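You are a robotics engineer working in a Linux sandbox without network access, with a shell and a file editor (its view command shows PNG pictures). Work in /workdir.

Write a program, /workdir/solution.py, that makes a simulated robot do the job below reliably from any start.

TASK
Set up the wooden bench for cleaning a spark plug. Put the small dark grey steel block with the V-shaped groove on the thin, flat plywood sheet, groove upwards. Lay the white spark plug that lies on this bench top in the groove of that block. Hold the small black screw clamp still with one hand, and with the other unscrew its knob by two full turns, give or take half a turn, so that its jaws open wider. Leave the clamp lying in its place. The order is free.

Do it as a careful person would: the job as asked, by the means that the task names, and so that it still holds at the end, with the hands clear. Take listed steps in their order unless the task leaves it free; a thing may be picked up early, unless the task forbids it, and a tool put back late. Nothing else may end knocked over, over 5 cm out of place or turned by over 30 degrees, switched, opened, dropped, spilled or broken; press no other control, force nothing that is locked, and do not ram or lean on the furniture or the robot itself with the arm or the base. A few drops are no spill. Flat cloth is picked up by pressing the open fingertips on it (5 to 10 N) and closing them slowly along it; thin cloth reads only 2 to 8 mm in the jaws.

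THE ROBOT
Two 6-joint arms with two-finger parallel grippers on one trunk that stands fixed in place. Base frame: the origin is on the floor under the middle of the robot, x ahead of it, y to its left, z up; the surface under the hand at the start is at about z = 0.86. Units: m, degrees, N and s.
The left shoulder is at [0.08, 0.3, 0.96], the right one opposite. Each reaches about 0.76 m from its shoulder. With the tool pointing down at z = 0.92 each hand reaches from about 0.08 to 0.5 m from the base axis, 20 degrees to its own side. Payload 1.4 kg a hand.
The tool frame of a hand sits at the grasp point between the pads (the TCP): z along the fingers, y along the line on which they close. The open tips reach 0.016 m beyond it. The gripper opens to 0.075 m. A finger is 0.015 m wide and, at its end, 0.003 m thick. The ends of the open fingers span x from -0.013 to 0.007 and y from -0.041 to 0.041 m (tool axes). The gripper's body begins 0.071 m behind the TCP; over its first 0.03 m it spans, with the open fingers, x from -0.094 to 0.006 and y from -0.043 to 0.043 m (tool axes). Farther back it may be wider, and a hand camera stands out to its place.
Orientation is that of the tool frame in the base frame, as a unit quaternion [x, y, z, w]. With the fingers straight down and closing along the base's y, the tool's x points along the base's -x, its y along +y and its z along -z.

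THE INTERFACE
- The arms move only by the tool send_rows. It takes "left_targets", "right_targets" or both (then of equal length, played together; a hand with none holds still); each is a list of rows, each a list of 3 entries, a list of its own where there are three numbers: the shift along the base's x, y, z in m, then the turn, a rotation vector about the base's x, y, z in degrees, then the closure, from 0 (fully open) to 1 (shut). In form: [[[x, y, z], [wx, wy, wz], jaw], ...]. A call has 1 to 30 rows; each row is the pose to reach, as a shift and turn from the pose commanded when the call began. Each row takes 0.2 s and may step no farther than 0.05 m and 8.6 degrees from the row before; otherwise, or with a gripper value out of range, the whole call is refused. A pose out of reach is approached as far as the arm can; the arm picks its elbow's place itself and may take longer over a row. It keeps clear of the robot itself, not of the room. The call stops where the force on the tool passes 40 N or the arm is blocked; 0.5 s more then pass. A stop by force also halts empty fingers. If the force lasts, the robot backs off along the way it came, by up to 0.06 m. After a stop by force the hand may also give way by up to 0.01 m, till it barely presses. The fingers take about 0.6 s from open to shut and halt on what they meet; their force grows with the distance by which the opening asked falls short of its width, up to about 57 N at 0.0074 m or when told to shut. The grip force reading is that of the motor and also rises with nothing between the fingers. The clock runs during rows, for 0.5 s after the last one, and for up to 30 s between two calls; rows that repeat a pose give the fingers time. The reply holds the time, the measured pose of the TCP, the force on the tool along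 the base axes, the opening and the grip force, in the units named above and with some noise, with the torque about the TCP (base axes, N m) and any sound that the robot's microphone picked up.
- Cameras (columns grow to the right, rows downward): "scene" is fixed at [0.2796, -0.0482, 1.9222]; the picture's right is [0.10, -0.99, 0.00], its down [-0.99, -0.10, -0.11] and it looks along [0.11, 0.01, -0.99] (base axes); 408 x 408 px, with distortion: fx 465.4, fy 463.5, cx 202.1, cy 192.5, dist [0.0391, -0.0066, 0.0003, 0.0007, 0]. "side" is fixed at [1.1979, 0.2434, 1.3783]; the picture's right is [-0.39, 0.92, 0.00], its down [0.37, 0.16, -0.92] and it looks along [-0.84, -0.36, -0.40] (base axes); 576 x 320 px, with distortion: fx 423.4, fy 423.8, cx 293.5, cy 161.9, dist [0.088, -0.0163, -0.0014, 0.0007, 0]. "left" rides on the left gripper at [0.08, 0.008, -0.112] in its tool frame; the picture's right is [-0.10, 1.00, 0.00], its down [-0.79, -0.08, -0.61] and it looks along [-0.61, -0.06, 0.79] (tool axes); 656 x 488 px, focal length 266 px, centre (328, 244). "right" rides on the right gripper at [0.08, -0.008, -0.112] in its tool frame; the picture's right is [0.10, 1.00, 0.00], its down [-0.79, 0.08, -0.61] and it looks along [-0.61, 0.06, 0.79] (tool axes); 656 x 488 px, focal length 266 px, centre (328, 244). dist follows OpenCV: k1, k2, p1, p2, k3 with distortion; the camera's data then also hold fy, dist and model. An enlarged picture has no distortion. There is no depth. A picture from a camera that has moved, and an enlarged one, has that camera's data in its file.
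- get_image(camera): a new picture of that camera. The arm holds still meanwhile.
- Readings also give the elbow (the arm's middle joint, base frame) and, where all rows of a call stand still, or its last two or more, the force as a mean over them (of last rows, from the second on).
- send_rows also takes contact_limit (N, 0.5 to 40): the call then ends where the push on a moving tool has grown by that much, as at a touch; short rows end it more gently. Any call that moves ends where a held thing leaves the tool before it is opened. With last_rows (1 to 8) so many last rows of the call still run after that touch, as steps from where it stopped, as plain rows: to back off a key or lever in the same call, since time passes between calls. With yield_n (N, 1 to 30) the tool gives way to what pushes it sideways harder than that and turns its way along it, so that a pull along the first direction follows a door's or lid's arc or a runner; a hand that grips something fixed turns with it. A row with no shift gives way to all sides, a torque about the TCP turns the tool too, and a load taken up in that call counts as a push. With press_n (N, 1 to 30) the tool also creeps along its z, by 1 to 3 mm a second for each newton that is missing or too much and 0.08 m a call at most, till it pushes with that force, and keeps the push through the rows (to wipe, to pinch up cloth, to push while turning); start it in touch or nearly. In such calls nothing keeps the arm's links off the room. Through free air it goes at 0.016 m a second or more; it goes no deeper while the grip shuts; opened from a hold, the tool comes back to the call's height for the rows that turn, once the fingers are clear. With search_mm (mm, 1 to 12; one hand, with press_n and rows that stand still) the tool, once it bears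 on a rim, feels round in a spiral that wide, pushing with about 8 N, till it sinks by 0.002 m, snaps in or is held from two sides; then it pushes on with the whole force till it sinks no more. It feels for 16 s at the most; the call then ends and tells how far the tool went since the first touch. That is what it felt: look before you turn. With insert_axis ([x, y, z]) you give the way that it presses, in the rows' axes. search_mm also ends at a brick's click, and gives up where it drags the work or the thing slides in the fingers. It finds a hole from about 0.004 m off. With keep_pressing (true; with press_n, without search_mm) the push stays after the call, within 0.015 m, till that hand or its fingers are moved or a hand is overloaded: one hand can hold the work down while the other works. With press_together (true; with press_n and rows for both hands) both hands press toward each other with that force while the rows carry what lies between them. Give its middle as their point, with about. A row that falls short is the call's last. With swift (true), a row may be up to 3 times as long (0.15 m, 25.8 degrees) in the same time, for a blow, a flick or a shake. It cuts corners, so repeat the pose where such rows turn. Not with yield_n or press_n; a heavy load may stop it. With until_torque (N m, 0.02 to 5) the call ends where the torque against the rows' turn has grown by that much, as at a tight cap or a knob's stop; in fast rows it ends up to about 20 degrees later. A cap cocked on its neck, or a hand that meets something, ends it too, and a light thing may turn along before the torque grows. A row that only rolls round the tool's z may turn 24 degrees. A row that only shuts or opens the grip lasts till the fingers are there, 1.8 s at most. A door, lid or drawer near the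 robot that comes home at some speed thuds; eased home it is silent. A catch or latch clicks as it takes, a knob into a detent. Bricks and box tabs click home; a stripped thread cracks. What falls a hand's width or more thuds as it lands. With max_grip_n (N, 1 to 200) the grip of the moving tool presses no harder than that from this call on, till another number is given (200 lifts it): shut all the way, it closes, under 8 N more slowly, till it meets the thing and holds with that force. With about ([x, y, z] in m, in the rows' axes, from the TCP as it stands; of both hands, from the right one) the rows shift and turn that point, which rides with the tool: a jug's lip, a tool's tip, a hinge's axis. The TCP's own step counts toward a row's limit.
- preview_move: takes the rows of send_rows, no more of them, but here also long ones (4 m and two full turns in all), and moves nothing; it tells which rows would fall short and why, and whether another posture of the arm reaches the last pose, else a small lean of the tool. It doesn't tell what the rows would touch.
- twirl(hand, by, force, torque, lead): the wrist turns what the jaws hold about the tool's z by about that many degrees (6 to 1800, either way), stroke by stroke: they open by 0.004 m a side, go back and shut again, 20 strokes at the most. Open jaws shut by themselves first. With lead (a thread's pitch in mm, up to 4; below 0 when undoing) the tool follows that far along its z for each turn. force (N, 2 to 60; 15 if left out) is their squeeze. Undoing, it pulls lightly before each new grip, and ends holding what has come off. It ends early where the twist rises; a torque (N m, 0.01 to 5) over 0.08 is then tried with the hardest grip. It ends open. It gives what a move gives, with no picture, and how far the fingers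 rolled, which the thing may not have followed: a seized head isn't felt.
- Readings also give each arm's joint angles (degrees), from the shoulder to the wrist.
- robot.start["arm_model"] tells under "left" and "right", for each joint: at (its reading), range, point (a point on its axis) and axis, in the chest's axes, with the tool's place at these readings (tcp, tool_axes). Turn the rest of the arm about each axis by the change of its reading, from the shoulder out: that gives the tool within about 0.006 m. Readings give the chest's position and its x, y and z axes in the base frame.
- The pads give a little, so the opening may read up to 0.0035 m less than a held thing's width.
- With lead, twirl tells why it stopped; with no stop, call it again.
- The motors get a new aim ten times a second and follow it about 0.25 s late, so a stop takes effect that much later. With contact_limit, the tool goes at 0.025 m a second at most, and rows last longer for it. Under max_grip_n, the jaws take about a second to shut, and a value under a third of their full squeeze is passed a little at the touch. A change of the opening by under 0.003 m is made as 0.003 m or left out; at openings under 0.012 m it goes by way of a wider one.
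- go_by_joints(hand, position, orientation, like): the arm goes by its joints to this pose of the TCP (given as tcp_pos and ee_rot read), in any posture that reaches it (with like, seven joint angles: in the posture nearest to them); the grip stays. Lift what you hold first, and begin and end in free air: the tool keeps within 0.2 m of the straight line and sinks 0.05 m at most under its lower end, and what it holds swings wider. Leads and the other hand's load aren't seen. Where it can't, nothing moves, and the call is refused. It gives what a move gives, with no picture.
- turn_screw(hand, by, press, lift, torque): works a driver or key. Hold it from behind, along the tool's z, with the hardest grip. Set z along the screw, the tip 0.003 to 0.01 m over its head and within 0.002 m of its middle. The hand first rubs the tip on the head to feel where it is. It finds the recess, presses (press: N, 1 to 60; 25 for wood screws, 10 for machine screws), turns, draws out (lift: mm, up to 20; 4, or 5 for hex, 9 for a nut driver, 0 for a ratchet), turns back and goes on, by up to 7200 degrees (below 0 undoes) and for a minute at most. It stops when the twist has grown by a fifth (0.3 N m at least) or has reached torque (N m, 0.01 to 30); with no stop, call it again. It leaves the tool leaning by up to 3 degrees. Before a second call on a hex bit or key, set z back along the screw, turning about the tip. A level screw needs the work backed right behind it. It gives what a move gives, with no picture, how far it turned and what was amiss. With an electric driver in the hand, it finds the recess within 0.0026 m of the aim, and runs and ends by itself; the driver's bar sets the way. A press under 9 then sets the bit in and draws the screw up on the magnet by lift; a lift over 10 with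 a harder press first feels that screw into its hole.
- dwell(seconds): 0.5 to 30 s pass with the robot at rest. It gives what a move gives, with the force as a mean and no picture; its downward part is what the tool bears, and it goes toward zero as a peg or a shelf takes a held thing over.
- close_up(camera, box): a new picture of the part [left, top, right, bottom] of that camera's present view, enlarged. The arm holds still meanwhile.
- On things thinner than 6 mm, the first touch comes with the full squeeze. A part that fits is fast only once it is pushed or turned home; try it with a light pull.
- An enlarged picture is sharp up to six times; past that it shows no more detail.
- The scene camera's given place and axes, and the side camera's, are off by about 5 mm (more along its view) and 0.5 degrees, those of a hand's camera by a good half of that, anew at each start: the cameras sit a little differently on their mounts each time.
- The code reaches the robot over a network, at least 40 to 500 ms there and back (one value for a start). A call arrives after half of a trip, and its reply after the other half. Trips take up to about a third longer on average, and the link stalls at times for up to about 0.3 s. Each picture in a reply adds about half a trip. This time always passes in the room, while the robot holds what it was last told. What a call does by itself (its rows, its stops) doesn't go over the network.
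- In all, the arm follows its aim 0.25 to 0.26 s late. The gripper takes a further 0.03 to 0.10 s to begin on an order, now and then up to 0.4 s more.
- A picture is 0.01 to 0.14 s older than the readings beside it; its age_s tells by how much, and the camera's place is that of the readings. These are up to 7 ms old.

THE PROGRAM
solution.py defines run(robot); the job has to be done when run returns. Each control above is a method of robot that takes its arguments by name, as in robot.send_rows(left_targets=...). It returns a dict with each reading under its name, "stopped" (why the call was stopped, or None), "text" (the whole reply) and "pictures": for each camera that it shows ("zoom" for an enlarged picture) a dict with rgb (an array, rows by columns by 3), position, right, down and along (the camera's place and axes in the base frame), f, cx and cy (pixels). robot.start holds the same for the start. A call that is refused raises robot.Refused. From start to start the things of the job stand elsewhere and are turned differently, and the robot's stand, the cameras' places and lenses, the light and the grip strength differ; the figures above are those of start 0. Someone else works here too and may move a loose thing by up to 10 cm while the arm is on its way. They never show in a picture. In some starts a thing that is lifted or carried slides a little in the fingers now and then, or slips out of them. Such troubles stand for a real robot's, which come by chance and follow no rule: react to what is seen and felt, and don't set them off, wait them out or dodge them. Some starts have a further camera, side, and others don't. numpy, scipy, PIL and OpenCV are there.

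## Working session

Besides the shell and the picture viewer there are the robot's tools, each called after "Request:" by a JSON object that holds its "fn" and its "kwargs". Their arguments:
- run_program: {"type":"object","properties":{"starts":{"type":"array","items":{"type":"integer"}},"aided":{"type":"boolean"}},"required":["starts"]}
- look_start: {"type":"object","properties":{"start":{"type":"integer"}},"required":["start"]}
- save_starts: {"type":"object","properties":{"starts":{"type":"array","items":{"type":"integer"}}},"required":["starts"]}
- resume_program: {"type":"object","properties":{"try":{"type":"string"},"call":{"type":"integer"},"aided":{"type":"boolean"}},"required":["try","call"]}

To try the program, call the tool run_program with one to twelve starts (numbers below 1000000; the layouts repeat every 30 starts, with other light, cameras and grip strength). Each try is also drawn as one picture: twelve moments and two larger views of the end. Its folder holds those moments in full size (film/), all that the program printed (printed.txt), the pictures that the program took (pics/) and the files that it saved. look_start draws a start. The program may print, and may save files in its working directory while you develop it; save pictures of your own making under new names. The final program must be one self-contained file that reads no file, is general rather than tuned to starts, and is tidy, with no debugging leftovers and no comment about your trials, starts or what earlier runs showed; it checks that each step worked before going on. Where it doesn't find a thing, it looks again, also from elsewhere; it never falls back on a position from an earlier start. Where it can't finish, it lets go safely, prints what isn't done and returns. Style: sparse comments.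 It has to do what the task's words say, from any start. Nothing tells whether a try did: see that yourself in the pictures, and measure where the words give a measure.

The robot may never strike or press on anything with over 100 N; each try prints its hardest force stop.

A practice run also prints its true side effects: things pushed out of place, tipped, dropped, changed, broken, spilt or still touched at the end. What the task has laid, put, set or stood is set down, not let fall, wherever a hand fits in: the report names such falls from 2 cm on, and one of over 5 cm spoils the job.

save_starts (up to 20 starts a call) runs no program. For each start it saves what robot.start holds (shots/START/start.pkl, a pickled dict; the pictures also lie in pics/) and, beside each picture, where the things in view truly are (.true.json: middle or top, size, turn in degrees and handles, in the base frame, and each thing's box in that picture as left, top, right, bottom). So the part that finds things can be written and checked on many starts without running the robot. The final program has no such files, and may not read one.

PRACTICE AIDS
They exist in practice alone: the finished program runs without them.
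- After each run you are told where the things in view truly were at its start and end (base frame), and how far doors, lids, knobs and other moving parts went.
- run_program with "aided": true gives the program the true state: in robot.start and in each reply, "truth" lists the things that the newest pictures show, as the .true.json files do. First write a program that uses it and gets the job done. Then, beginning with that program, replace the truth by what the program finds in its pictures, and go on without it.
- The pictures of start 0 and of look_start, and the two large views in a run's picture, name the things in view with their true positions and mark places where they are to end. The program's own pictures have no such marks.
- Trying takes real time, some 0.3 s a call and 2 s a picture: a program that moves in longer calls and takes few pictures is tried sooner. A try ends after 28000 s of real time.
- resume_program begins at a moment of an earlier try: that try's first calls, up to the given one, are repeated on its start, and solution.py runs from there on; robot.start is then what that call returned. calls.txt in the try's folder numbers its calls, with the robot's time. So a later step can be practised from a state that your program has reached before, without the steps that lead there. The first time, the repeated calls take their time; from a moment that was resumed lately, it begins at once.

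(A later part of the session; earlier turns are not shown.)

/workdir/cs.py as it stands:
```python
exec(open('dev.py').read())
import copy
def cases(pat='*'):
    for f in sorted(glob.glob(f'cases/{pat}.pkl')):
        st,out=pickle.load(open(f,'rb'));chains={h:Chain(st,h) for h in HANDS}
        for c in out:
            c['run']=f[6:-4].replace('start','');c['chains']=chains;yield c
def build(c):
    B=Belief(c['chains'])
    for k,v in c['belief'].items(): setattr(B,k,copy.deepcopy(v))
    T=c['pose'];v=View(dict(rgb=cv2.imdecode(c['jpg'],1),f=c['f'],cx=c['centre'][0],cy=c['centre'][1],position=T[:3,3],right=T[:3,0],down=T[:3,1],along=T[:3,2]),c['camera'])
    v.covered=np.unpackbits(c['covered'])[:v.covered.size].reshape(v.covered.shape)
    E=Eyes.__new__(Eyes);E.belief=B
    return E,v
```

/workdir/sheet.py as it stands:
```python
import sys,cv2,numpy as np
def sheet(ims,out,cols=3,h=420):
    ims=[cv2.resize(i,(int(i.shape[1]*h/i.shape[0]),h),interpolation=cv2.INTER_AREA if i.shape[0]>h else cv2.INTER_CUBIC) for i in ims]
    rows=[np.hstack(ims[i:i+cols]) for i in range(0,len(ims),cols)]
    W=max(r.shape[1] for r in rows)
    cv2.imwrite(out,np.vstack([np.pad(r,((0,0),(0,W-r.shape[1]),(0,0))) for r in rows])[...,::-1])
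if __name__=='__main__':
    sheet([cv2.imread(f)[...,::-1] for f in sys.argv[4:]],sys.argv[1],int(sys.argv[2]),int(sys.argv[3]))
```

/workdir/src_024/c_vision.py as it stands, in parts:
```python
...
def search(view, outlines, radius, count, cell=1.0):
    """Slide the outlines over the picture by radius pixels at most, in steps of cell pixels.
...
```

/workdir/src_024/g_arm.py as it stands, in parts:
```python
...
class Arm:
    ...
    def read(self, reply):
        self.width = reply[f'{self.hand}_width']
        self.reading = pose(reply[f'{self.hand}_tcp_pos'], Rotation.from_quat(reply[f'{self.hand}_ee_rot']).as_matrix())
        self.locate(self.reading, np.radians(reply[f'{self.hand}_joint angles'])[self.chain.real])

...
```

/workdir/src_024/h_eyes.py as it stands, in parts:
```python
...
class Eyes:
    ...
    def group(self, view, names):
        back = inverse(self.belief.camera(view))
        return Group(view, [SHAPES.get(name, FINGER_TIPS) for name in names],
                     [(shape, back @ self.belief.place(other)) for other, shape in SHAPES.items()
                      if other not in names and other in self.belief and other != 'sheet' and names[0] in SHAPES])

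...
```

```bash
cd /workdir; grep -vE "settle|cand" runs/025_start93/log.txt | awk -F'[][ ]' '{n=$2+0; if (n>=140 && n<=330) print}' | cut -c1-210
```

```text
[140 t323] fit#23 scene:block score 0.05 [0.1] [0.14] step [ 1.   1.2 -1.2] [-0.  -0.3 -0.3] at (481.5,209.3,860.0 h150.5 t0.0) 0.1s
[141 t323] fit#24 scene:block score 0.17 [0.22] [0.29] step [ 6.   0.2 -0.2] [-0.  -0.1 -0.1] at (583.0,223.5,860.0 h60.2 t0.0) 0.1s
[141 t323] find block scene True (391.8,-113.4,860.0 h82.0 t0.0) 2.7s
[143 t338] fit#25 right:block score 0.12 [0.13] [1.] step [ 5.8 -6.7 -2.3] [0.2 0.4 0.3] at (384.8,-111.4,854.4 h82.3 t0.5) 0.1s
[148 t344] fit#26 side:block score 0.58 [0.58] [0.74] step [ 0.5 -0.4 -0.7] [ 0.2 -1.9 -0.3] at (467.6,172.2,860.5 h174.4 t0.2) 0.2s
[149 t344] fit#27 side:block score 0.57 [0.57] [1.] step [  2.1  -6.  -19.3] [0.3 3.6 0.8] at (354.5,-258.8,869.4 h56.3 t0.3) 0.2s
[150 t344] fit#28 side:block score 0.43 [0.43] [1.] step [-0.3 -2.  -7.8] [0.1 3.7 0.7] at (344.6,-248.8,863.4 h146.2 t0.1) 0.2s
[151 t344] fit#29 side:block score 0.31 [0.39] [0.3] step [ 2.  -2.6  3.9] [ 0.1 -1.3 -0.3] at (525.1,174.2,861.8 h76.4 t0.1) 0.2s
[151 t344] find block side True (467.6,173.0,860.0 h174.4 t0.1) 3.0s
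[153 t354] fit#30 left:block score 0.48 [0.48] [1.] step [0.6 0.7 2.6] [-0.   0.  -0.1] at (470.4,172.5,859.7 h174.4 t0.1) 0.2s
[158 t359] fit#31 scene:plug score 0.66 [0.66] [1.] step [ 0.8 -0.5  0.6] [-0.2 -1.6 -1.6] at (455.6,322.0,869.0 h167.2 t0.2) 0.3s
[158 t359] find plug scene True (455.4,322.1,869.0 h167.2 t0.1) 2.7s
[160 t367] fit#32 left:plug score 0.57 [0.57] [1.] step [-0.8 -1.8 -0.7] [ 0.3 -0.1  0. ] at (454.0,321.5,867.5 h167.2 t0.2) 0.2s
[161 t372] PLAN block left cost 4.9 w0.022 pick (462.7,173.4,880.4 h174.6 t135.0) drop (511.9,-110.4,886.3 h127.9 t134.9) goal (516.5,-116.2,865.9 h128.0 t0.1) final True askew 0
[163 t378] fit#33 left:block score 0.49 [0.49] [1.] step [ 0.3 -0.1  1.2] [-0.1  0.   0.1] at (471.2,172.6,859.4 h174.5 t0.1) 0.2s
[163 t378] PLAN block left cost 4.9 w0.022 pick (463.2,173.3,880.4 h174.6 t135.0) drop (511.6,-110.4,886.3 h127.9 t134.9) goal (516.3,-116.2,865.9 h128.0 t0.1) final True askew 0
[165 t383] fit#34 left:block score 0.04 [0.04] [1.] step [ 0.6 -1.3 -0.9] [ 0.1 -0.   0. ] at (469.6,173.5,858.8 h174.5 t0.1) 0.2s
[165 t383] FAILED the block is not where it was
[168 t392] fit#35 scene:sheet score 0.63 [0.63] [1.] step [0.  0.  0.2] [-0.2  0.  -0. ] at (571.6,-176.6,859.9 h88.0 t0.2) 0.5s
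[169 t392] fit#36 scene:block score 0.25 [0.41] [0.4] step [ -7.2  16.9 -13.1] [-0.2 19.6 18.7] at (487.6,158.1,856.8 h147.4 t0.2) 0.2s
[171 t398] fit#37 left:block score 0.15 [0.23] [0.84] step [12.1 18.7 21.8] [-1.1 11.6 -4.6] at (498.1,183.2,869.6 h-173.1 t1.6) 0.3s
[176 t404] fit#38 scene:block score 0.59 [0.59] [1.] step [ 0.1  1.3 -1.1] [0.1 0.7 0.4] at (461.6,86.5,859.8 h171.7 t0.2) 0.2s
[177 t404] fit#39 scene:block score 0.46 [0.47] [1.] step [ 0.1  2.9 -3.1] [-0.   5.8  5.6] at (390.0,-113.4,860.0 h81.9 t0.1) 0.2s
[177 t404] find block scene True (461.5,86.0,860.0 h171.7 t0.1) 2.5s
[179 t414] fit#40 left:block score 0.66 [0.66] [1.] step [-1.9 -2.   3.4] [ 0.3 -0.2  0. ] at (463.4,83.8,856.7 h171.6 t0.4) 0.2s
[181 t420] fit#41 scene:plug score 0.66 [0.66] [1.] step [-0.6  1.1 -0.5] [-0.2  0.   0. ] at (455.4,320.8,868.5 h167.2 t0.2) 0.2s
[181 t420] PLAN block right cost 5.1 w0.022 pick (455.0,86.5,880.4 h171.6 t135.1) drop (510.2,-76.3,886.2 h168.0 t134.9) goal (517.5,-77.9,865.8 h168.0 t0.1) final True askew 0
[184 t431] fit#42 right:block score 0.60 [0.6] [1.] step [ 4.2 -1.   1.1] [0.  0.  0.3] at (458.8,87.6,858.4 h171.6 t0.4) 0.2s
[184 t431] PLAN block right cost 5.1 w0.022 pick (454.3,87.1,880.4 h171.5 t135.1) drop (509.5,-75.9,886.3 h168.0 t134.9) goal (516.8,-77.5,865.8 h168.0 t0.1) final True askew 0
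[186 t437] fit#43 right:block score 0.64 [0.64] [1.] step [-3.2  0.5  1.1] [ 0.6  0.2 -0.4] at (462.5,82.8,860.5 h171.9 t0.7) 0.1s
[188 t440] fit#44 right:block score 0.63 [0.63] [1.] step [-2.2  0.6  0.2] [-0.1 -0.1  0. ] at (462.3,83.8,860.7 h171.6 t0.2) 0.1s
[190 t445] jaws right 0 (30,) -> 21.7 grip 26.2 F [-0.6, 1.2, 1.9] tool (454.0,86.5,879.8 h171.6 t135.2)
[191 t448] STOPPED stopped in row 8 (right hand): the held thing left the tool; the commanded pose is now the measured one
[191 t448] FAILED the right arm was stopped: stopped in row 8 (right hand): the held thing left the tool; the commanded pose is now the measured one
[192 t449] jaws right 40 () -> 40.0 grip 0.0 F [-2.1, -2.3, -0.6] tool (453.0,86.8,911.7 h172.3 t135.8)
[196 t460] fit#45 scene:sheet score 0.63 [0.63] [1.] step [-0.1  0.1  0.3] [-0.2  0.  -0. ] at (571.0,-177.3,859.8 h88.0 t0.2) 0.4s
[200 t460] fit#46 scene:block score 0.59 [0.59] [1.] step [ 0.1  1.1 -0.8] [ 0.1 -0.1 -0.3] at (456.8,83.6,859.8 h172.8 t0.2) 0.2s
[201 t460] fit#47 scene:block score 0.47 [0.47] [1.] step [ 0.8  2.1 -2.4] [0.  5.8 5.6] at (389.3,-113.9,860.1 h82.0 t0.1) 0.2s
[201 t460] find block scene True (456.8,83.2,860.0 h172.8 t0.1) 2.4s
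[203 t470] fit#48 left:block score 0.64 [0.64] [1.] step [-2.5  1.7  3.6] [-0.3 -0.5 -0.3] at (457.1,78.5,860.1 h172.4 t0.5) 0.2s
[205 t476] fit#49 scene:plug score 0.66 [0.66] [1.] step [-0.8  0.3  0.3] [-0.2  0.  -0. ] at (454.6,320.3,868.5 h167.2 t0.2) 0.3s
[205 t476] PLAN block right cost 5.3 w0.05 pick (456.1,75.3,880.4 h-97.3 t134.9) drop (510.5,-83.1,886.3 h-142.0 t134.9) goal (516.4,-78.5,865.8 h127.9 t0.1) final True askew 0
[208 t487] fit#50 right:block score 0.63 [0.63] [1.] step [ 0.9 -0.6  5.2] [-0.1  0.6  0.2] at (460.6,85.6,857.4 h173.3 t0.5) 0.2s
[208 t487] PLAN block right cost 5.3 w0.05 pick (457.2,75.4,880.4 h-97.2 t134.9) drop (511.5,-82.8,886.3 h-142.0 t134.9) goal (517.4,-78.3,865.8 h127.9 t0.1) final True askew 0
[210 t494] fit#51 right:block score 0.64 [0.64] [1.] step [ 1.2  0.7 -1.4] [ 0.1 -0.   0.2] at (456.8,81.6,860.8 h172.8 t0.3) 0.1s
[212 t496] fit#52 right:block score 0.66 [0.67] [1.] step [2.5 0.9 0.4] [ 0. -0. -0.] at (455.4,83.1,860.7 h172.9 t0.1) 0.1s
[214 t501] jaws right 0 (30,) -> 49.9 grip 27.4 F [-3.0, -2.7, 0.7] tool (455.4,73.9,877.1 h-97.7 t135.1)
[216 t507] STOPPED stopped in row 6 (right hand): the held thing left the tool; the commanded pose is now the measured one
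[216 t507] FAILED the right arm was stopped: stopped in row 6 (right hand): the held thing left the tool; the commanded pose is now the measured one
[217 t508] jaws right 68 () -> 67.9 grip 0.1 F [0.2, 0.0, 0.7] tool (472.0,30.2,926.7 h-110.4 t134.9)
[220 t518] fit#53 scene:sheet score 0.64 [0.64] [1.] step [-0.   0.1  0.3] [-0.2  0.  -0. ] at (570.7,-178.1,859.8 h88.0 t0.2) 0.4s
[224 t518] fit#54 scene:block score 0.48 [0.48] [1.] step [-0.1  2.1 -2.4] [0.  5.8 5.6] at (388.9,-114.8,860.2 h81.9 t0.1) 0.2s
[225 t518] fit#55 scene:block score 0.30 [0.3] [1.] step [-0.  -0.3 -0.1] [-0.  1.  1.] at (449.3,28.0,860.3 h163.6 t0.0) 0.2s
[226 t518] fit#56 scene:block score 0.11 [0.16] [0.22] step [-0.5  2.3 -2.3] [-0.  -0.8 -0.7] at (476.4,208.8,859.9 h151.0 t0.0) 0.2s
[226 t518] find block scene True (388.9,-114.9,860.0 h82.0 t0.0) 2.6s
[228 t528] fit#57 right:block score 0.13 [0.17] [1.] step [-15.1  16.3  10.2] [-1.7 -0.8 -0.5] at (409.9,-118.2,872.0 h81.6 t1.8) 0.2s
[233 t534] fit#58 side:block score 0.50 [0.69] [0.26] step [-27.1   4.7 -17.7] [-0.1  4.6  1. ] at (603.9,183.3,858.7 h2.8 t0.2) 0.1s
[234 t534] fit#59 side:block score 0.56 [0.56] [1.] step [  1.1  -4.1 -11.3] [0.2 3.6 0.8] at (354.6,-262.1,866.1 h56.4 t0.2) 0.2s
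[235 t534] fit#60 side:block score 0.34 [0.36] [0.44] step [ 1.4 -1.7  4.7] [ 0.  -1.2 -0.2] at (384.7,13.3,860.8 h136.3 t0.0) 0.1s
[236 t534] fit#61 side:block score 0.09 [0.09] [0.65] step [ 0.2 -0.4  0. ] [0.  2.3 0.4] at (339.3,-17.0,860.4 h42.7 t0.0) 0.2s
[236 t534] find block side True (353.7,-263.1,860.0 h56.4 t0.0) 2.9s
[238 t543] fit#62 right:block score 0.13 [0.15] [1.] step [-15.6 -17.8 -27.8] [ 0.8 -0.2 -0. ] at (325.3,-285.4,854.6 h56.2 t0.8) 0.2s
[242 t554] fit#63 left:block score 0.43 [0.43] [1.] step [ 3.5 -0.2 -0.3] [ 0.   0.5 -0.2] at (351.7,-26.4,860.1 h98.1 t0.0) 0.3s
[243 t554] fit#64 left:block score 0.37 [0.37] [1.] step [1.9 0.5 0.7] [ 0.2  5.1 -2.1] at (357.8,-70.5,860.3 h103.0 t0.0) 0.3s
[243 t554] find block left True (351.3,-26.7,860.0 h98.0 t0.0) 1.4s
[246 t567] fit#65 right:block score 0.17 [0.17] [1.] step [-0.5  2.5  2.4] [-0.4 -0.4  0.2] at (353.7,-24.7,861.4 h97.6 t0.4) 0.2s
[250 t580] fit#66 right:block score 0.49 [0.49] [1.] step [-0.3  0.6  0.5] [ 0.2 -4.7  1.9] at (373.2,179.3,860.4 h84.9 t0.0) 0.3s
[251 t580] fit#67 right:block score 0.49 [0.49] [1.] step [-2.5  1.6 -4.1] [-0.  -4.6  2.1] at (370.3,145.0,863.2 h85.0 t0.3) 0.3s
[252 t580] fit#68 right:block score 0.50 [0.5] [1.] step [9.4 7.8 7.6] [-0.1 -4.6  2.2] at (370.2,144.3,864.0 h84.9 t0.4) 0.3s
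[253 t580] fit#69 right:block score 0.36 [0.36] [0.84] step [-1.6  1.9  0.1] [0.6 0.1 0.4] at (371.1,50.0,861.8 h89.9 t0.7) 0.2s
[253 t580] find block right True (369.0,140.9,860.0 h85.2 t0.0) 1.9s
[256 t595] fit#70 left:block score 0.18 [0.19] [1.] step [ 6.8 -7.6 -9.2] [0.6 0.2 0. ] at (363.1,152.9,856.8 h85.4 t0.6) 0.2s
[260 t605] fit#71 left:block score 0.26 [0.26] [1.] step [0.4 0.8 0.5] [-0.1 -0.8  0.4] at (552.8,228.9,860.5 h89.1 t0.1) 0.3s
[261 t605] fit#72 left:block score 0.15 [0.15] [1.] step [0.4 1.  1.9] [-0.1 -1.8  0.8] at (662.6,230.4,860.2 h80.5 t0.0) 0.3s
[262 t605] fit#73 left:block score 0.18 [0.18] [0.76] step [-1.3  0.2  0.9] [ 0.2  2.9 -1.2] at (522.9,188.3,859.8 h78.1 t0.1) 0.2s
[263 t605] fit#74 left:block score 0.23 [0.23] [0.62] step [-1.   1.3  0.8] [ 0.2  4.8 -2.2] at (551.8,205.0,860.8 h87.8 t0.2) 0.2s
[263 t605] find block left False  1.7s
[268 t621] fit#75 right:block score 0.32 [0.32] [1.] step [-3.4  4.2 -7.2] [-0.6  2.9  0.4] at (342.7,310.8,863.4 h175.4 t0.3) 0.2s
[269 t621] fit#76 right:block score 0.31 [0.31] [0.6] step [ 0.7 -4.5  8.9] [0.  1.4 0.2] at (362.0,224.8,856.6 h83.9 t0.1) 0.3s
[270 t621] fit#77 right:block score 0.30 [0.31] [0.7] step [42.3  2.4  7.2] [-0.  -0.2  0.2] at (345.8,266.9,860.0 h-0.1 t0.2) 0.2s
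[271 t621] fit#78 right:block score 0.32 [0.32] [1.] step [ 6.1  0.9 -3.8] [-0.6  6.6  0.7] at (332.3,389.8,859.9 h179.2 t0.2) 0.2s
[271 t621] find block right False  1.6s
[276 t638] fit#79 right:block score 0.32 [0.43] [0.28] step [-1.9  0.7  1.7] [-0.   0.3 -0.1] at (353.7,-125.5,860.1 h90.3 t0.0) 0.3s
[277 t638] fit#80 right:block score 0.28 [0.43] [0.28] step [13.3  4.4  6.6] [-0.7 14.1 -5.6] at (353.4,-124.4,861.0 h90.2 t0.0) 0.3s
[277 t638] find block right False  1.2s
[282 t653] fit#81 left:block score 0.42 [0.42] [0.88] step [ 4.9 -0.9 -6.2] [0.  4.4 0. ] at (362.5,-194.6,859.7 h94.4 t0.4) 0.3s
[283 t653] fit#82 left:block score 0.42 [0.42] [0.84] step [-2.3  0.1  8. ] [-0.5 -6.6  0.9] at (363.3,-187.8,859.6 h90.9 t0.6) 0.2s
[284 t653] fit#83 left:block score 0.26 [0.36] [0.26] step [ 9.   2.3 -5.9] [-0.4 -0.2  0. ] at (361.3,-133.7,863.2 h89.8 t0.4) 0.3s
[285 t653] fit#84 left:block score 0.35 [0.35] [0.57] step [-17.4   1.4 -18.4] [ 0.4  6.1 -0.5] at (329.6,-185.6,860.9 h13.6 t0.2) 0.2s
[285 t653] find block left False  1.9s
[287 t665] FAILED the block is not found
[288 t665] fit#85 scene:sheet score 0.63 [0.63] [1.] step [-0.2  0.1  0.4] [-0.2  0.  -0. ] at (570.6,-178.3,859.6 h88.1 t0.2) 0.4s
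[292 t665] fit#86 scene:block score 0.47 [0.48] [1.] step [ 0.6  1.5 -1.7] [0.  5.7 5.5] at (388.3,-115.3,860.1 h82.1 t0.1) 0.2s
[293 t665] fit#87 scene:block score 0.30 [0.3] [1.] step [-0.   0.2 -0.6] [-0.   0.9  0.9] at (448.5,27.8,860.3 h163.8 t0.0) 0.2s
[293 t665] find block scene True (388.3,-115.4,860.0 h82.2 t0.0) 2.5s
[295 t675] fit#88 right:block score 0.13 [0.13] [1.] step [1.6 0.4 1. ] [-0.   0.5 -0.3] at (387.6,-113.6,859.9 h82.7 t0.1) 0.2s
[300 t682] fit#89 side:block score 0.26 [0.31] [0.34] step [-3.6 -0.1  0.3] [ 0.  -0.8 -0.2] at (622.4,176.4,860.0 h90.8 t0.0) 0.2s
[301 t682] fit#90 side:block score 0.19 [0.36] [0.14] step [ 0.4 -0.8  2.3] [ 0.  -0.4 -0.1] at (394.6,20.4,860.3 h135.4 t0.0) 0.1s
[302 t682] fit#91 side:block score 0.46 [0.64] [0.29] step [ 0.4  0.2 -0.2] [-0.2 12.   2.5] at (609.4,188.4,859.8 h10.3 t0.2) 0.2s
[303 t682] fit#92 side:block score 0.22 [0.35] [0.21] step [-3.5 -0.6  2.4] [-0.   1.5  0.3] at (631.4,177.9,860.1 h118.5 t0.0) 0.1s
[303 t682] find block side False  2.6s
[306 t692] fit#93 left:block score 0.43 [0.43] [1.] step [-12.4   1.   -1.2] [-0.1  4.1 -3.8] at (447.1,20.7,860.8 h162.8 t1.9) 0.2s
[307 t692] fit#94 left:block score 0.45 [0.63] [0.26] step [ 8.2 -0.1 -0.5] [ 0.   0.1 -0. ] at (359.1,-3.0,860.5 h90.1 t0.0) 0.3s
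[308 t692] fit#95 left:block score 0.20 [0.2] [0.6] step [ 3.8 -0.9  1.2] [-0.1 -3.8  1.8] at (360.7,-46.9,858.8 h93.3 t0.2) 0.3s
[308 t692] find block left True (359.0,-3.7,860.0 h90.1 t0.0) 1.6s
[311 t707] fit#96 right:block score 0.39 [0.4] [1.] step [15.5 -1.3  5.3] [-0.  -0.5 -0.3] at (346.3,5.9,856.1 h89.7 t0.4) 0.2s
[313 t714] fit#97 scene:plug score 0.66 [0.66] [1.] step [ 0.3 -1.4  1.6] [-0.1 -0.  -0. ] at (451.8,320.2,868.9 h167.4 t0.1) 0.3s
[313 t714] PLAN block right cost 3.5 w0.05 pick (347.2,3.0,883.1 h179.5 t164.9) drop (512.7,-120.3,889.0 h-141.8 t164.9) goal (514.9,-118.6,865.9 h128.2 t0.1) final True askew 0
[315 t723] fit#98 right:block score 0.42 [0.42] [1.] step [-0.8  0.4 -0.4] [0.4 0.7 0.3] at (350.5,2.4,860.5 h90.0 t0.6) 0.2s
[315 t723] PLAN block right cost 3.5 w0.05 pick (349.2,3.0,883.1 h179.8 t165.0) drop (512.6,-120.3,889.0 h-141.8 t164.9) goal (514.8,-118.6,865.9 h128.2 t0.1) final True askew 0
[317 t730] fit#99 right:block score 0.22 [0.31] [1.] step [ 3.7 -9.6 -5.1] [0.8 0.7 0.1] at (341.8,5.5,855.4 h90.3 t0.9) 0.2s
[317 t730] FAILED the block is not where it was
[320 t739] fit#100 scene:sheet score 0.64 [0.64] [1.] step [0.1 0.1 0.3] [-0.1  0.  -0. ] at (570.3,-178.7,859.7 h88.2 t0.2) 0.5s
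[321 t739] fit#101 scene:block score 0.08 [0.17] [1.] step [-17.4  29.1 -23.3] [-0.3 -0.  -0. ] at (380.0,-26.6,854.9 h89.8 t0.3) 0.2s
[323 t747] fit#102 left:block score 0.35 [0.36] [1.] step [-12.2   8.8  -3.4] [-0.5 -1.2  0.4] at (340.0,-1.5,868.8 h88.5 t0.4) 0.3s
[325 t754] fit#103 scene:plug score 0.66 [0.66] [1.] step [ 0.2 -0.4  0.8] [-0.1  0.   0. ] at (450.6,320.8,868.7 h167.3 t0.1) 0.3s
[325 t754] PLAN block right cost 4.0 w0.022 pick (342.8,-4.1,882.1 h-91.2 t150.0) drop (509.9,-78.3,888.0 h168.2 t149.9) goal (515.1,-79.4,865.9 h-11.8 t0.1) final True askew 0
[327 t762] fit#104 right:block score 0.25 [0.27] [1.] step [ 11.  -12.2  -4.5] [1.4 0.5 0.8] at (330.0,5.6,849.9 h88.8 t1.7) 0.2s
[327 t762] FAILED the block is not where it was
[330 t772] fit#105 scene:sheet score 0.64 [0.64] [1.] step [-0.2  0.1  0.3] [-0.1 -0.  -0. ] at (569.3,-178.7,859.7 h88.2 t0.1) 0.4s
```

View /workdir/runs/025_start93/film.png

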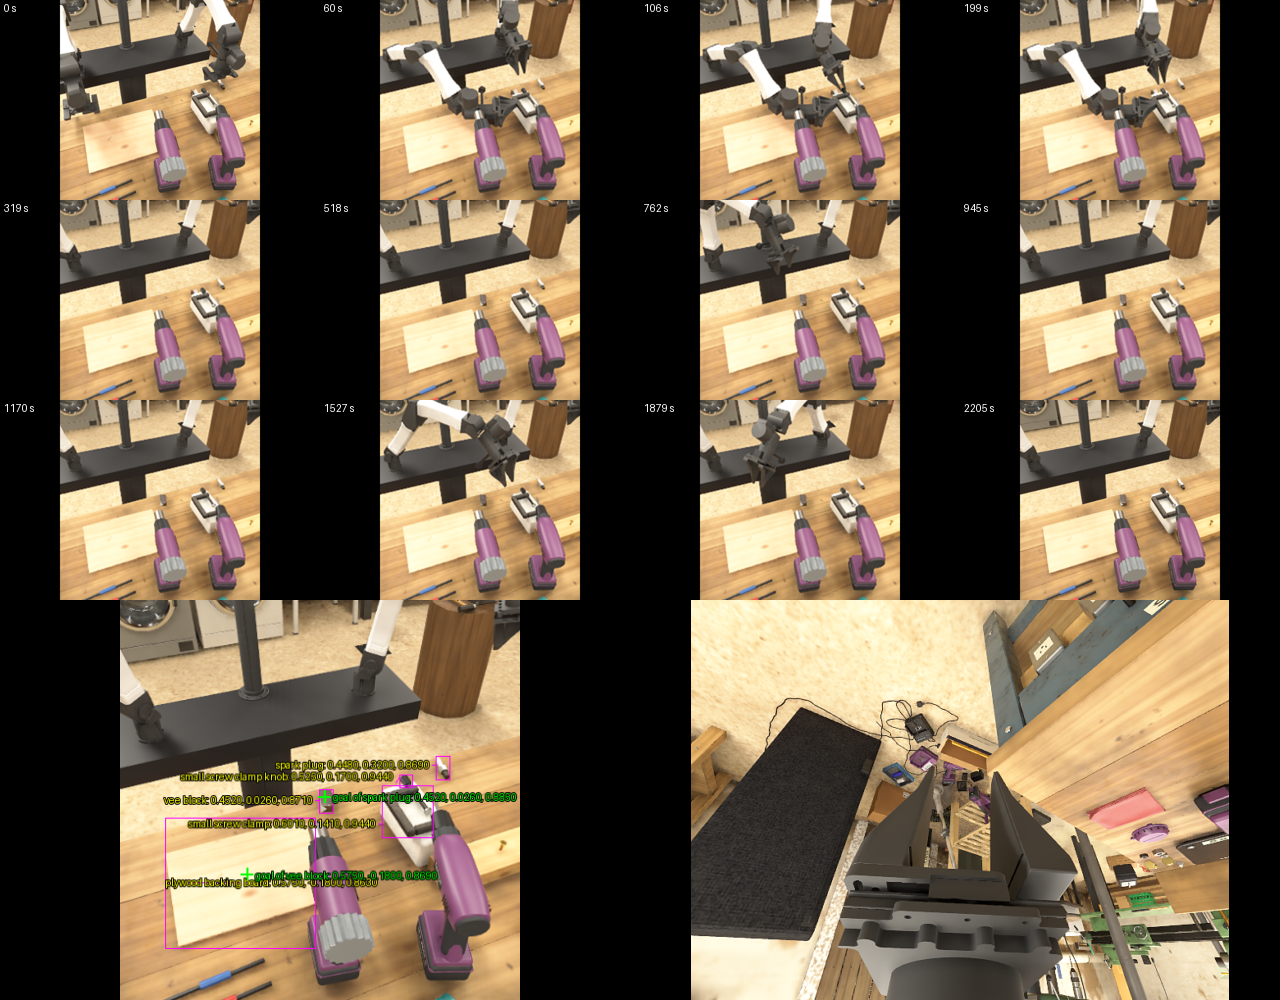

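```bash
cd /workdir; r=runs/025_start93; python sheet.py v/a.png 4 330 $r/fit046.jpg $r/fit055.jpg $r/fit093.jpg $r/fit052.jpg $r/fit054.jpg $r/fit094.jpg $r/fit096.jpg $r/fit098.jpg; grep -E "cand block" $r/log.txt | sed -n 1,40p | cut -c1-170 | tail -32; ls $r/pics | head -5; ls $r/pics | wc -l; cat t28.py | head -40
```

```text
[175 t404]   cand block 0.32(386.0,-112.0,860.0 h90.0 t0.0) 0.22(374.0,-125.5,860.0 h172.5 t0.0) 0.16(392.0,-127.0,860.0 h172.5 t0.0)
[197 t460]   cand block 0.37(455.5,84.0,860.0 h172.5 t0.0) 0.18(374.0,-34.0,860.0 h165.0 t0.0) 0.14(614.0,-59.5,860.0 h165.0 t0.0)
[198 t460]   cand block 0.22(608.0,228.5,860.0 h165.0 t0.0) 0.19(547.5,230.0,860.0 h157.5 t0.0) 0.20(580.5,224.0,860.0 h45.0 t0.0)
[199 t460]   cand block 0.32(386.0,-113.5,860.0 h90.0 t0.0) 0.21(374.0,-125.5,860.0 h172.5 t0.0) 0.17(392.0,-128.5,860.0 h172.5 t0.0)
[221 t518]   cand block 0.30(449.5,28.0,860.0 h165.0 t0.0) 0.19(374.0,-34.0,860.0 h165.0 t0.0) 0.12(606.5,-58.0,860.0 h165.0 t0.0)
[222 t518]   cand block 0.24(596.0,230.0,860.0 h165.0 t0.0) 0.24(547.5,230.0,860.0 h157.5 t0.0) 0.16(615.5,225.5,860.0 h172.5 t0.0)
[223 t518]   cand block 0.32(386.0,-113.5,860.0 h90.0 t0.0) 0.21(372.5,-127.0,860.0 h172.5 t0.0) 0.10(351.5,-107.5,860.0 h90.0 t0.0)
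[230 t534]   cand block 0.21(389.0,16.0,860.0 h135.0 t0.0) 0.05(624.5,176.0,860.0 h112.5 t0.0) 0.05(606.5,183.5,860.0 h22.5 t0.0)
[231 t534]   cand block 0.12(383.0,313.0,860.0 h30.0 t0.0) 0.11(399.5,322.0,860.0 h30.0 t0.0) 0.11(375.5,207.5,860.0 h37.5 t0.0)
[232 t534]   cand block 0.20(344.0,-249.5,860.0 h150.0 t0.0) 0.23(348.5,-270.5,860.0 h60.0 t0.0) 0.14(353.0,-237.0,860.0 h135.0 t0.0)
[241 t554]   cand block 0.17(342.5,13.0,860.0 h97.5 t0.0) 0.21(356.0,-71.5,860.0 h97.5 t0.0) 0.26(350.0,-29.5,860.0 h97.5 t0.0)
[249 t580]   cand block 0.26(372.5,179.0,860.0 h82.5 t0.0) 0.25(371.0,147.5,860.0 h82.5 t0.0) 0.21(368.0,130.5,860.0 h82.5 t0.0)
[259 t605]   cand block 0.16(552.0,228.5,860.0 h90.0 t0.0) 0.13(660.5,230.0,860.0 h82.5 t0.0) 0.12(550.5,206.0,860.0 h82.5 t0.0)
[267 t621]   cand block 0.13(356.0,206.0,860.0 h82.5 t0.0) 0.08(351.5,191.0,860.0 h75.0 t0.0) 0.08(368.0,338.5,860.0 h82.5 t0.0)
[275 t638]   cand block 0.05(351.5,-140.5,860.0 h90.0 t0.0) 0.22(351.5,-124.0,860.0 h90.0 t0.0) 0.05(353.0,-169.5,860.0 h97.5 t0.0)
[281 t653]   cand block 0.10(359.0,-330.5,860.0 h97.5 t0.0) 0.13(359.0,-169.5,860.0 h97.5 t0.0) 0.13(357.5,-143.5,860.0 h90.0 t0.0)
[289 t665]   cand block 0.30(448.0,28.0,860.0 h165.0 t0.0) 0.19(372.5,-34.0,860.0 h165.0 t0.0) 0.11(606.5,-58.0,860.0 h165.0 t0.0)
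[290 t665]   cand block 0.24(596.0,230.0,860.0 h165.0 t0.0) 0.23(546.0,230.0,860.0 h157.5 t0.0) 0.21(614.0,227.0,860.0 h172.5 t0.0)
[291 t665]   cand block 0.32(386.0,-115.0,860.0 h90.0 t0.0) 0.21(372.5,-127.0,860.0 h172.5 t0.0) 0.12(351.5,-107.5,860.0 h90.0 t0.0)
[297 t682]   cand block 0.18(405.5,32.5,860.0 h135.0 t0.0) 0.21(627.5,182.0,860.0 h112.5 t0.0) 0.15(401.0,49.0,860.0 h45.0 t0.0)
[298 t682]   cand block 0.11(386.0,313.0,860.0 h30.0 t0.0) 0.11(405.5,325.0,860.0 h30.0 t0.0) 0.12(381.5,212.0,860.0 h37.5 t0.0)
[299 t682]   cand block 0.20(357.5,-231.0,860.0 h150.0 t0.0) 0.16(345.5,-249.5,860.0 h150.0 t0.0) 0.20(360.5,-250.5,860.0 h52.5 t0.0)
[305 t692]   cand block 0.19(359.0,-52.0,860.0 h90.0 t0.0) 0.21(451.0,32.5,860.0 h157.5 t0.0) 0.18(357.5,1.0,860.0 h90.0 t0.0)
[358 t857]   cand block 0.29(445.0,28.0,860.0 h165.0 t0.0) 0.20(368.0,-34.0,860.0 h165.0 t0.0) 0.12(603.5,-58.0,860.0 h165.0 t0.0)
[359 t857]   cand block 0.24(591.5,231.5,860.0 h165.0 t0.0) 0.20(543.0,230.0,860.0 h157.5 t0.0) 0.22(579.0,222.5,860.0 h67.5 t0.0)
[360 t857]   cand block 0.31(380.0,-115.0,860.0 h90.0 t0.0) 0.22(368.0,-127.0,860.0 h172.5 t0.0) 0.12(351.5,-109.0,860.0 h90.0 t0.0)
[365 t857]   cand block 0.20(402.5,28.0,860.0 h135.0 t0.0) 0.21(627.5,180.5,860.0 h112.5 t0.0) 0.15(398.0,44.5,860.0 h45.0 t0.0)
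[366 t857]   cand block 0.12(386.0,313.0,860.0 h30.0 t0.0) 0.11(404.0,323.5,860.0 h30.0 t0.0) 0.12(381.5,212.0,860.0 h37.5 t0.0)
[367 t857]   cand block 0.19(357.5,-231.0,860.0 h150.0 t0.0) 0.16(345.5,-249.5,860.0 h150.0 t0.0) 0.20(362.0,-251.0,860.0 h60.0 t0.0)
[373 t872]   cand block 0.33(377.0,-73.0,860.0 h90.0 t0.0) 0.29(378.5,-94.0,860.0 h90.0 t0.0) 0.24(448.0,51.0,860.0 h157.5 t0.0)
[380 t888]   cand block 0.07(550.5,-21.5,860.0 h90.0 t0.0) 0.19(339.5,192.5,860.0 h75.0 t0.0) 0.05(357.5,76.5,860.0 h90.0 t0.0)
[399 t943]   cand block 0.29(443.5,28.0,860.0 h165.0 t0.0) 0.19(368.0,-35.5,860.0 h165.0 t0.0) 0.10(594.5,-56.5,860.0 h165.0 t0.0)
000_left.json
000_left.png
000_right.json
000_right.png
000_scene.json
1150
exec(open('cs.py').read())
old=edge_strength
def variant(k):
    def f(across,along,tone):
        size=np.sqrt((across**2).mean(-1));clean=size**2/(size**2+3*(along**2).mean(-1)+1e-8)
        if tone!=SHINY: size=np.maximum(across@CONTRAST[tone],k[tone]*size)
        return clean*size/(size+.1)
    return f
new=variant({0:.3,1:.3,3:.9})
name,cams=sys.argv[1],sys.argv[2].split(',');rows=[];seen={};T=[];F=[]
rng=np.random.default_rng(0)
def pic(E,v,r,txt):
    im=v.rgb.copy()
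    if r:
        for e in E.group(v,[name]).edges(r[1]):
            for u,w in e.only(e.free&v.shows(e.pixels)).pixels: cv2.circle(im,(int(u*8),int(w*8)),9,(0,255,0),-1,cv2.LINE_AA,3)
    cv2.putText(im,txt,(4,30),0,.9,(255,255,0),2);return im
for c in cases():
    if c['names']!=[name] or c['camera'] not in cams or c['score']<.24 or c['belief']['parents'][name] or 'find' in c['caller']: continue
    if c['run'] in('020_51','020_57') and name=='plug' and c['belief']['anchors']['plug'][2,3]>.88: continue
    seen[c['run']]=seen.get(c['run'],0)+1
    if seen[c['run']]>7: continue
    a=rng.uniform(0,7);d=rng.uniform(.022,.04)
    for off in (0,1):
        ss=[]
        for f in (old,new):
            edge_strength=f;E,v=build(c);E.belief.anchors[name]=shift(off*d*np.cos(a),off*d*np.sin(a))@E.belief.anchors[name]
            s,r=E.best_fit(v,[name])
            if off and r and np.linalg.norm(r[1][0][:3,3]-c['fit'][:3,3])<.004: s=0
            ss.append(s)
        (F if off else T).append((s,ss[0],pic(E,v,r,f"{c['run']}#{c['n']} {ss[0]:.2f}>{s:.2f}")))
T.sort(key=lambda r:r[0]);F.sort(key=lambda r:-r[0])
for i in (1,0): print(name,cams,len(T),'true',np.sort([r[i] for r in T])[[0,2,5,10,len(T)//2]].round(2),'false',np.sort([r[i] for r in F])[::-1][[0,2,5,10,len(T)//2]].round(2))
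cv2.imwrite(f'v/{name}_{cams[0]}.png',np.vstack([np.hstack([cv2.resize(r[2],(300,230)) for r in R[:6]]) for R in (T,F)])[...,::-1])
```

View /workdir/v/a.png

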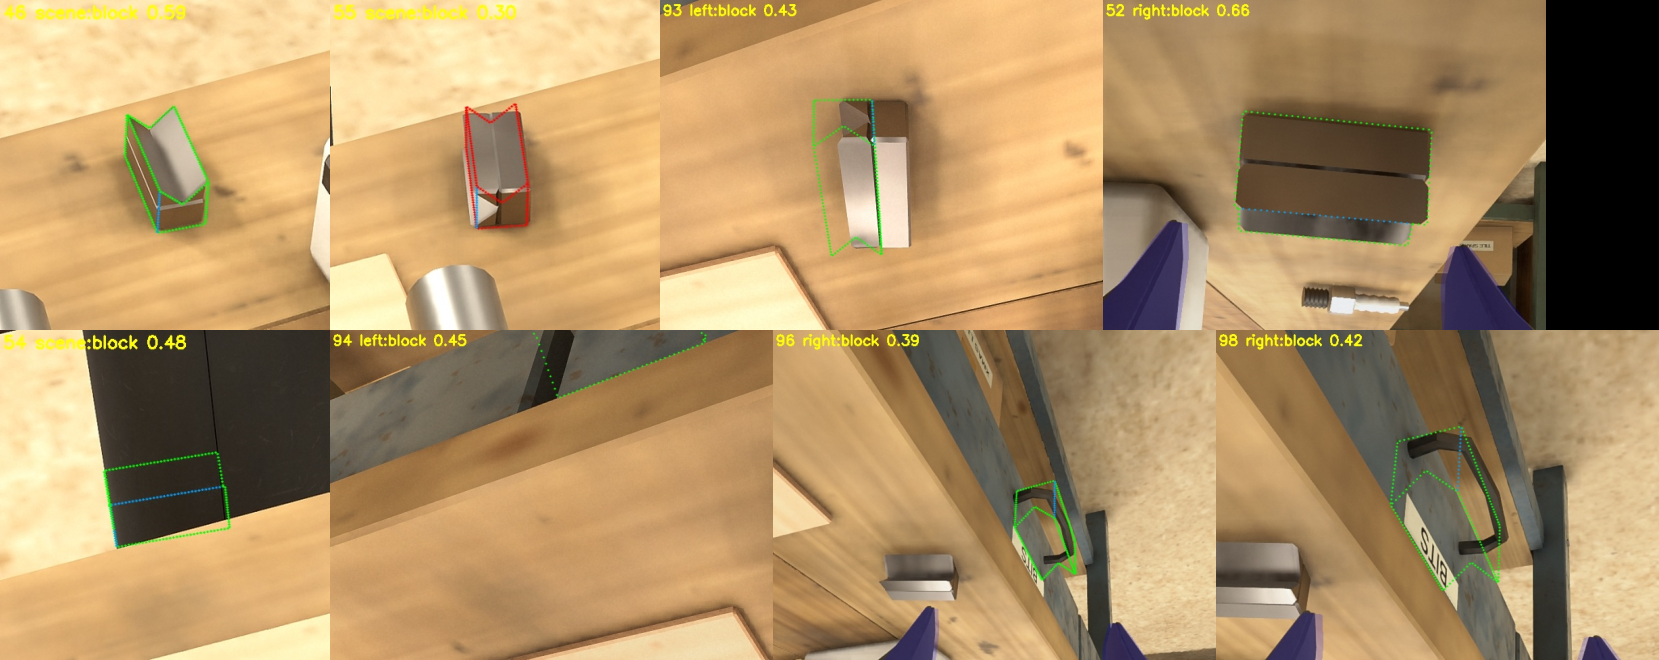

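```bash
cd /workdir; cat cs.py; cat dev.py | head -70; ls cases | wc -l; ls cases | head -3; cat ed.py; sed -n 1,30p t11.py; grep -l "cases/" *.py
```

```text
exec(open('dev.py').read())
import copy
def cases(pat='*'):
    for f in sorted(glob.glob(f'cases/{pat}.pkl')):
        st,out=pickle.load(open(f,'rb'));chains={h:Chain(st,h) for h in HANDS}
        for c in out:
            c['run']=f[6:-4].replace('start','');c['chains']=chains;yield c
def build(c):
    B=Belief(c['chains'])
    for k,v in c['belief'].items(): setattr(B,k,copy.deepcopy(v))
    T=c['pose'];v=View(dict(rgb=cv2.imdecode(c['jpg'],1),f=c['f'],cx=c['centre'][0],cy=c['centre'][1],position=T[:3,3],right=T[:3,0],down=T[:3,1],along=T[:3,2]),c['camera'])
    v.covered=np.unpackbits(c['covered'])[:v.covered.size].reshape(v.covered.shape)
    E=Eyes.__new__(Eyes);E.belief=B
    return E,v
import glob,pickle,json,sys,time
for f in sorted(glob.glob('/workdir/src/[a-y]_*.py')): exec(compile(open(f).read(),f,'exec'))
from sheet import sheet
np.set_printoptions(suppress=True,linewidth=200,precision=4)
def draw(view,items,up=1):
    im=cv2.resize(view.rgb,None,fx=up,fy=up,interpolation=cv2.INTER_CUBIC).copy()
    for shape,T in items:
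        p,at,n,t,o,fr=view.edges(shape,T);k=fr&view.shows(at);at=at[k];o=o[k]
        for (u,v),oo in zip((at+.5)*up-.5,o):
            if abs(u)<5000 and abs(v)<5000: cv2.circle(im,(int(u*8),int(v*8)),7,(0,255,0) if oo else (0,160,255),-1,cv2.LINE_AA,3)
    return im
def truth_poses(things):
    T={t['name']:t for t in things};o={}
    def P(n,z,dy=0): 
        c=T[n]['centre'];return shift(c[0],c[1],z)@spin('z',T[n]['yaw']+dy)
    if 'vee block' in T:o['block']=P('vee block',T['vee block']['centre'][2]-.013,90)
    if 'plywood backing board' in T:o['sheet']=P('plywood backing board',.86)
    if 'spark plug' in T:o['plug']=P('spark plug',T['spark plug']['centre'][2])@shift(-.0075)
    if 'small screw clamp' in T:o['clamp']=P('small screw clamp',.944,180)
    if 'salt block' in T:o['stand']=P('salt block',.86,90)
    return o
def load_start(s):
    st=pickle.load(open(f'shots/{s}/start.pkl','rb'));th=[]
    for f in glob.glob(f'shots/{s}/pics/*.true.json'): th+=json.load(open(f))['things']
    return st,truth_poses(th)
def true_belief(s):
    st,P=load_start(s);B=Belief({h:Chain(st,h) for h in HANDS})
    for n,T in P.items(): B.put(n,T,LYING)
    B.put('screw',np.eye(4),LYING,'clamp')
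    return st,P,B
def load_pic(f):
    p=json.load(open(f.replace('.png','.json')));p['rgb']=np.ascontiguousarray(cv2.imread(f)[...,::-1]);return p
def replies(d):
    out=[]
    files=iter(f for f in sorted(glob.glob(d+'/pics/*.png'),key=lambda f:int(f.split('/')[-1].split('_')[0])) if '/000_' not in f)
    for k,l in enumerate(open(d+'/replies.txt')):
        n,kw,r=json.loads(l)
        for c,p in r['pictures'].items():
            p['file']=f'{d}/pics/000_{c}.png' if k==0 else next(files)
            while k and n=='send_rows' and not p['file'].endswith(c+'.png'): p['file']=next(files)
        out.append((n,kw,r))
    return out
def with_rgb(r):
    for p in r['pictures'].values():
        if p['rgb'] is None: p['rgb']=np.ascontiguousarray(cv2.imread(p['file'])[...,::-1])
    return r
class Mosaic:
    """fake robot serving close-ups from recorded mosaics"""
    replay=1;Refused=RuntimeError
    def __init__(s,n):
        s.start,s.truth=load_start(n);s.big={};s.whole={};cam=None
        for f in sorted(glob.glob(f'runs/009_start{n}/pics/*.png')):
            k,c=f.split('/')[-1][:-4].split('_')
            if int(k)<5: continue
            p=load_pic(f)
            if c!='zoom':
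                cam=c;s.whole[cam]=dict(pictures={cam:p});v=View(p);k=6 if cam=='scene' else 4
                s.big[cam]=(v,k,cv2.resize(v.rgb,None,fx=k,fy=k,interpolation=cv2.INTER_CUBIC))
            else:
                v,k,big=s.big[cam];a=v.f*k/p['f']
                M=np.array([[a,0,v.centre[0]*k-a*p['cx']+.5*a-.5],[0,a,v.centre[1]*k-a*p['cy']+.5*a-.5]])
                w=cv2.warpAffine(p['rgb'],M,big.shape[1::-1],borderMode=cv2.BORDER_REPLICATE);m=cv2.warpAffine(np.ones(p['rgb'].shape[:2],np.uint8),M,big.shape[1::-1],flags=cv2.INTER_NEAREST)>0
                big[m]=w[m]
    def get_image(s,camera): return s.whole[camera]
    def close_up(s,camera,box):
        v,k,big=s.big[camera];l,t,r,b=box
        im=cv2.resize(big[t*k:b*k,l*k:r*k],tuple(v.size),interpolation=cv2.INTER_AREA);z=v.size[0]/(r-l)
        im=np.clip(im+np.random.default_rng(0).normal(0,1.5,im.shape),0,255).astype(np.uint8)
        p=dict(s.whole[camera]['pictures'][camera]);p.pop('dist',None);p.update(rgb=im,f=v.f*z,cx=(v.centre[0]-l)*z,cy=(v.centre[1]-t)*z)
        return dict(pictures=dict(zoom=p))
23
018_start33.pkl
018_start38.pkl
019_start44.pkl
def sub(f,a,b):
    f='/workdir/'+f;s=open(f).read();assert s.count(a)==1,(f,a,s.count(a));open(f,'w').write(s.replace(a,b))
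def between(f,a,b,new):
    f='/workdir/'+f;s=open(f).read();i=s.index(a);j=s.index(b,i) if b else len(s);open(f,'w').write(s[:i]+new+s[j:])
exec(open('dev.py').read())
def att(T): return f"lean{np.degrees(np.arccos(-T[2,2])):.0f} sl{np.degrees(np.arcsin(abs(T[2,1]))):.0f}"
for s in map(int,sys.argv[1:]) if len(sys.argv)>1 else range(30):
    st,P,B=true_belief(s);out=f'{s}:';t0=time.time()
    if s==0: c=B.chains['left'];print(c.points,apply(inverse(c.tool),c.points[3:]),np.degrees([c.low,c.high]))
    try:
        for name in SMALL:
            for k in range(3):
                pl=Planner(B,name)
                g=block_goals(B) if name=='block' else (B.place('block')@BEDS,0,('block',))
                m,fin=pl.plan(HANDS,*g);G=pl.grasps.poses[m.grasp]
                out+=f" | {name} {m.hand[0]} c{m.cost:.1f} w{pl.grasps.widths[m.grasp]*1000:.0f} {att(B.place(name)@G)} -> {att(m.goal@G)}{'' if fin else ' REST'}"
                T=m.goal.copy()
                if name=='plug': T=shift(*T[:3,3])@spin('z',heading(T))
                B.put(name,T,LYING)
                if fin:break
    except Failed as e: out+=' FAILED '+str(e)
    print(out,f'{time.time()-t0:.1f}s',flush=True)
cs.py
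t26.py
```

```bash
cd /workdir; python - <<'E'
import glob,re
for d in sorted(glob.glob('runs/02[0-5]_start*')):
    try: L=open(d+'/log.txt').read().splitlines()
    except: continue
    last=None;row=None
    for k,l in enumerate(L):
        if 'PLAN' in l: last=re.search(r'PLAN (\w+) (\w+) cost \S+ w(\S+) pick \(.*? t([\d.]+)',l).groups()
        if 'jaws' in l and '(30,)' in l: n0=int(l[1:].split()[0])
        if 'STOPPED' in l and 'left the tool' in l and last[0]=='block':
            print(d[5:],last,'call +%d'%(int(l[1:].split()[0])-n0),re.search(r'row \d+',l).group())
E
```

```text
023_start60 ('block', 'right', '0.05', '149.9') call +2 row 5
023_start60 ('block', 'right', '0.05', '165.0') call +2 row 5
023_start60 ('block', 'right', '0.022', '165.0') call +5 row 6
023_start69 ('block', 'right', '0.022', '150.0') call +2 row 12
024_start79 ('block', 'right', '0.05', '149.9') call +2 row 8
025_start84 ('block', 'right', '0.022', '135.0') call +2 row 10
025_start89 ('block', 'right', '0.022', '150.1') call +1 row 8
025_start93 ('block', 'right', '0.022', '135.1') call +1 row 8
025_start93 ('block', 'right', '0.05', '134.9') call +2 row 6
```

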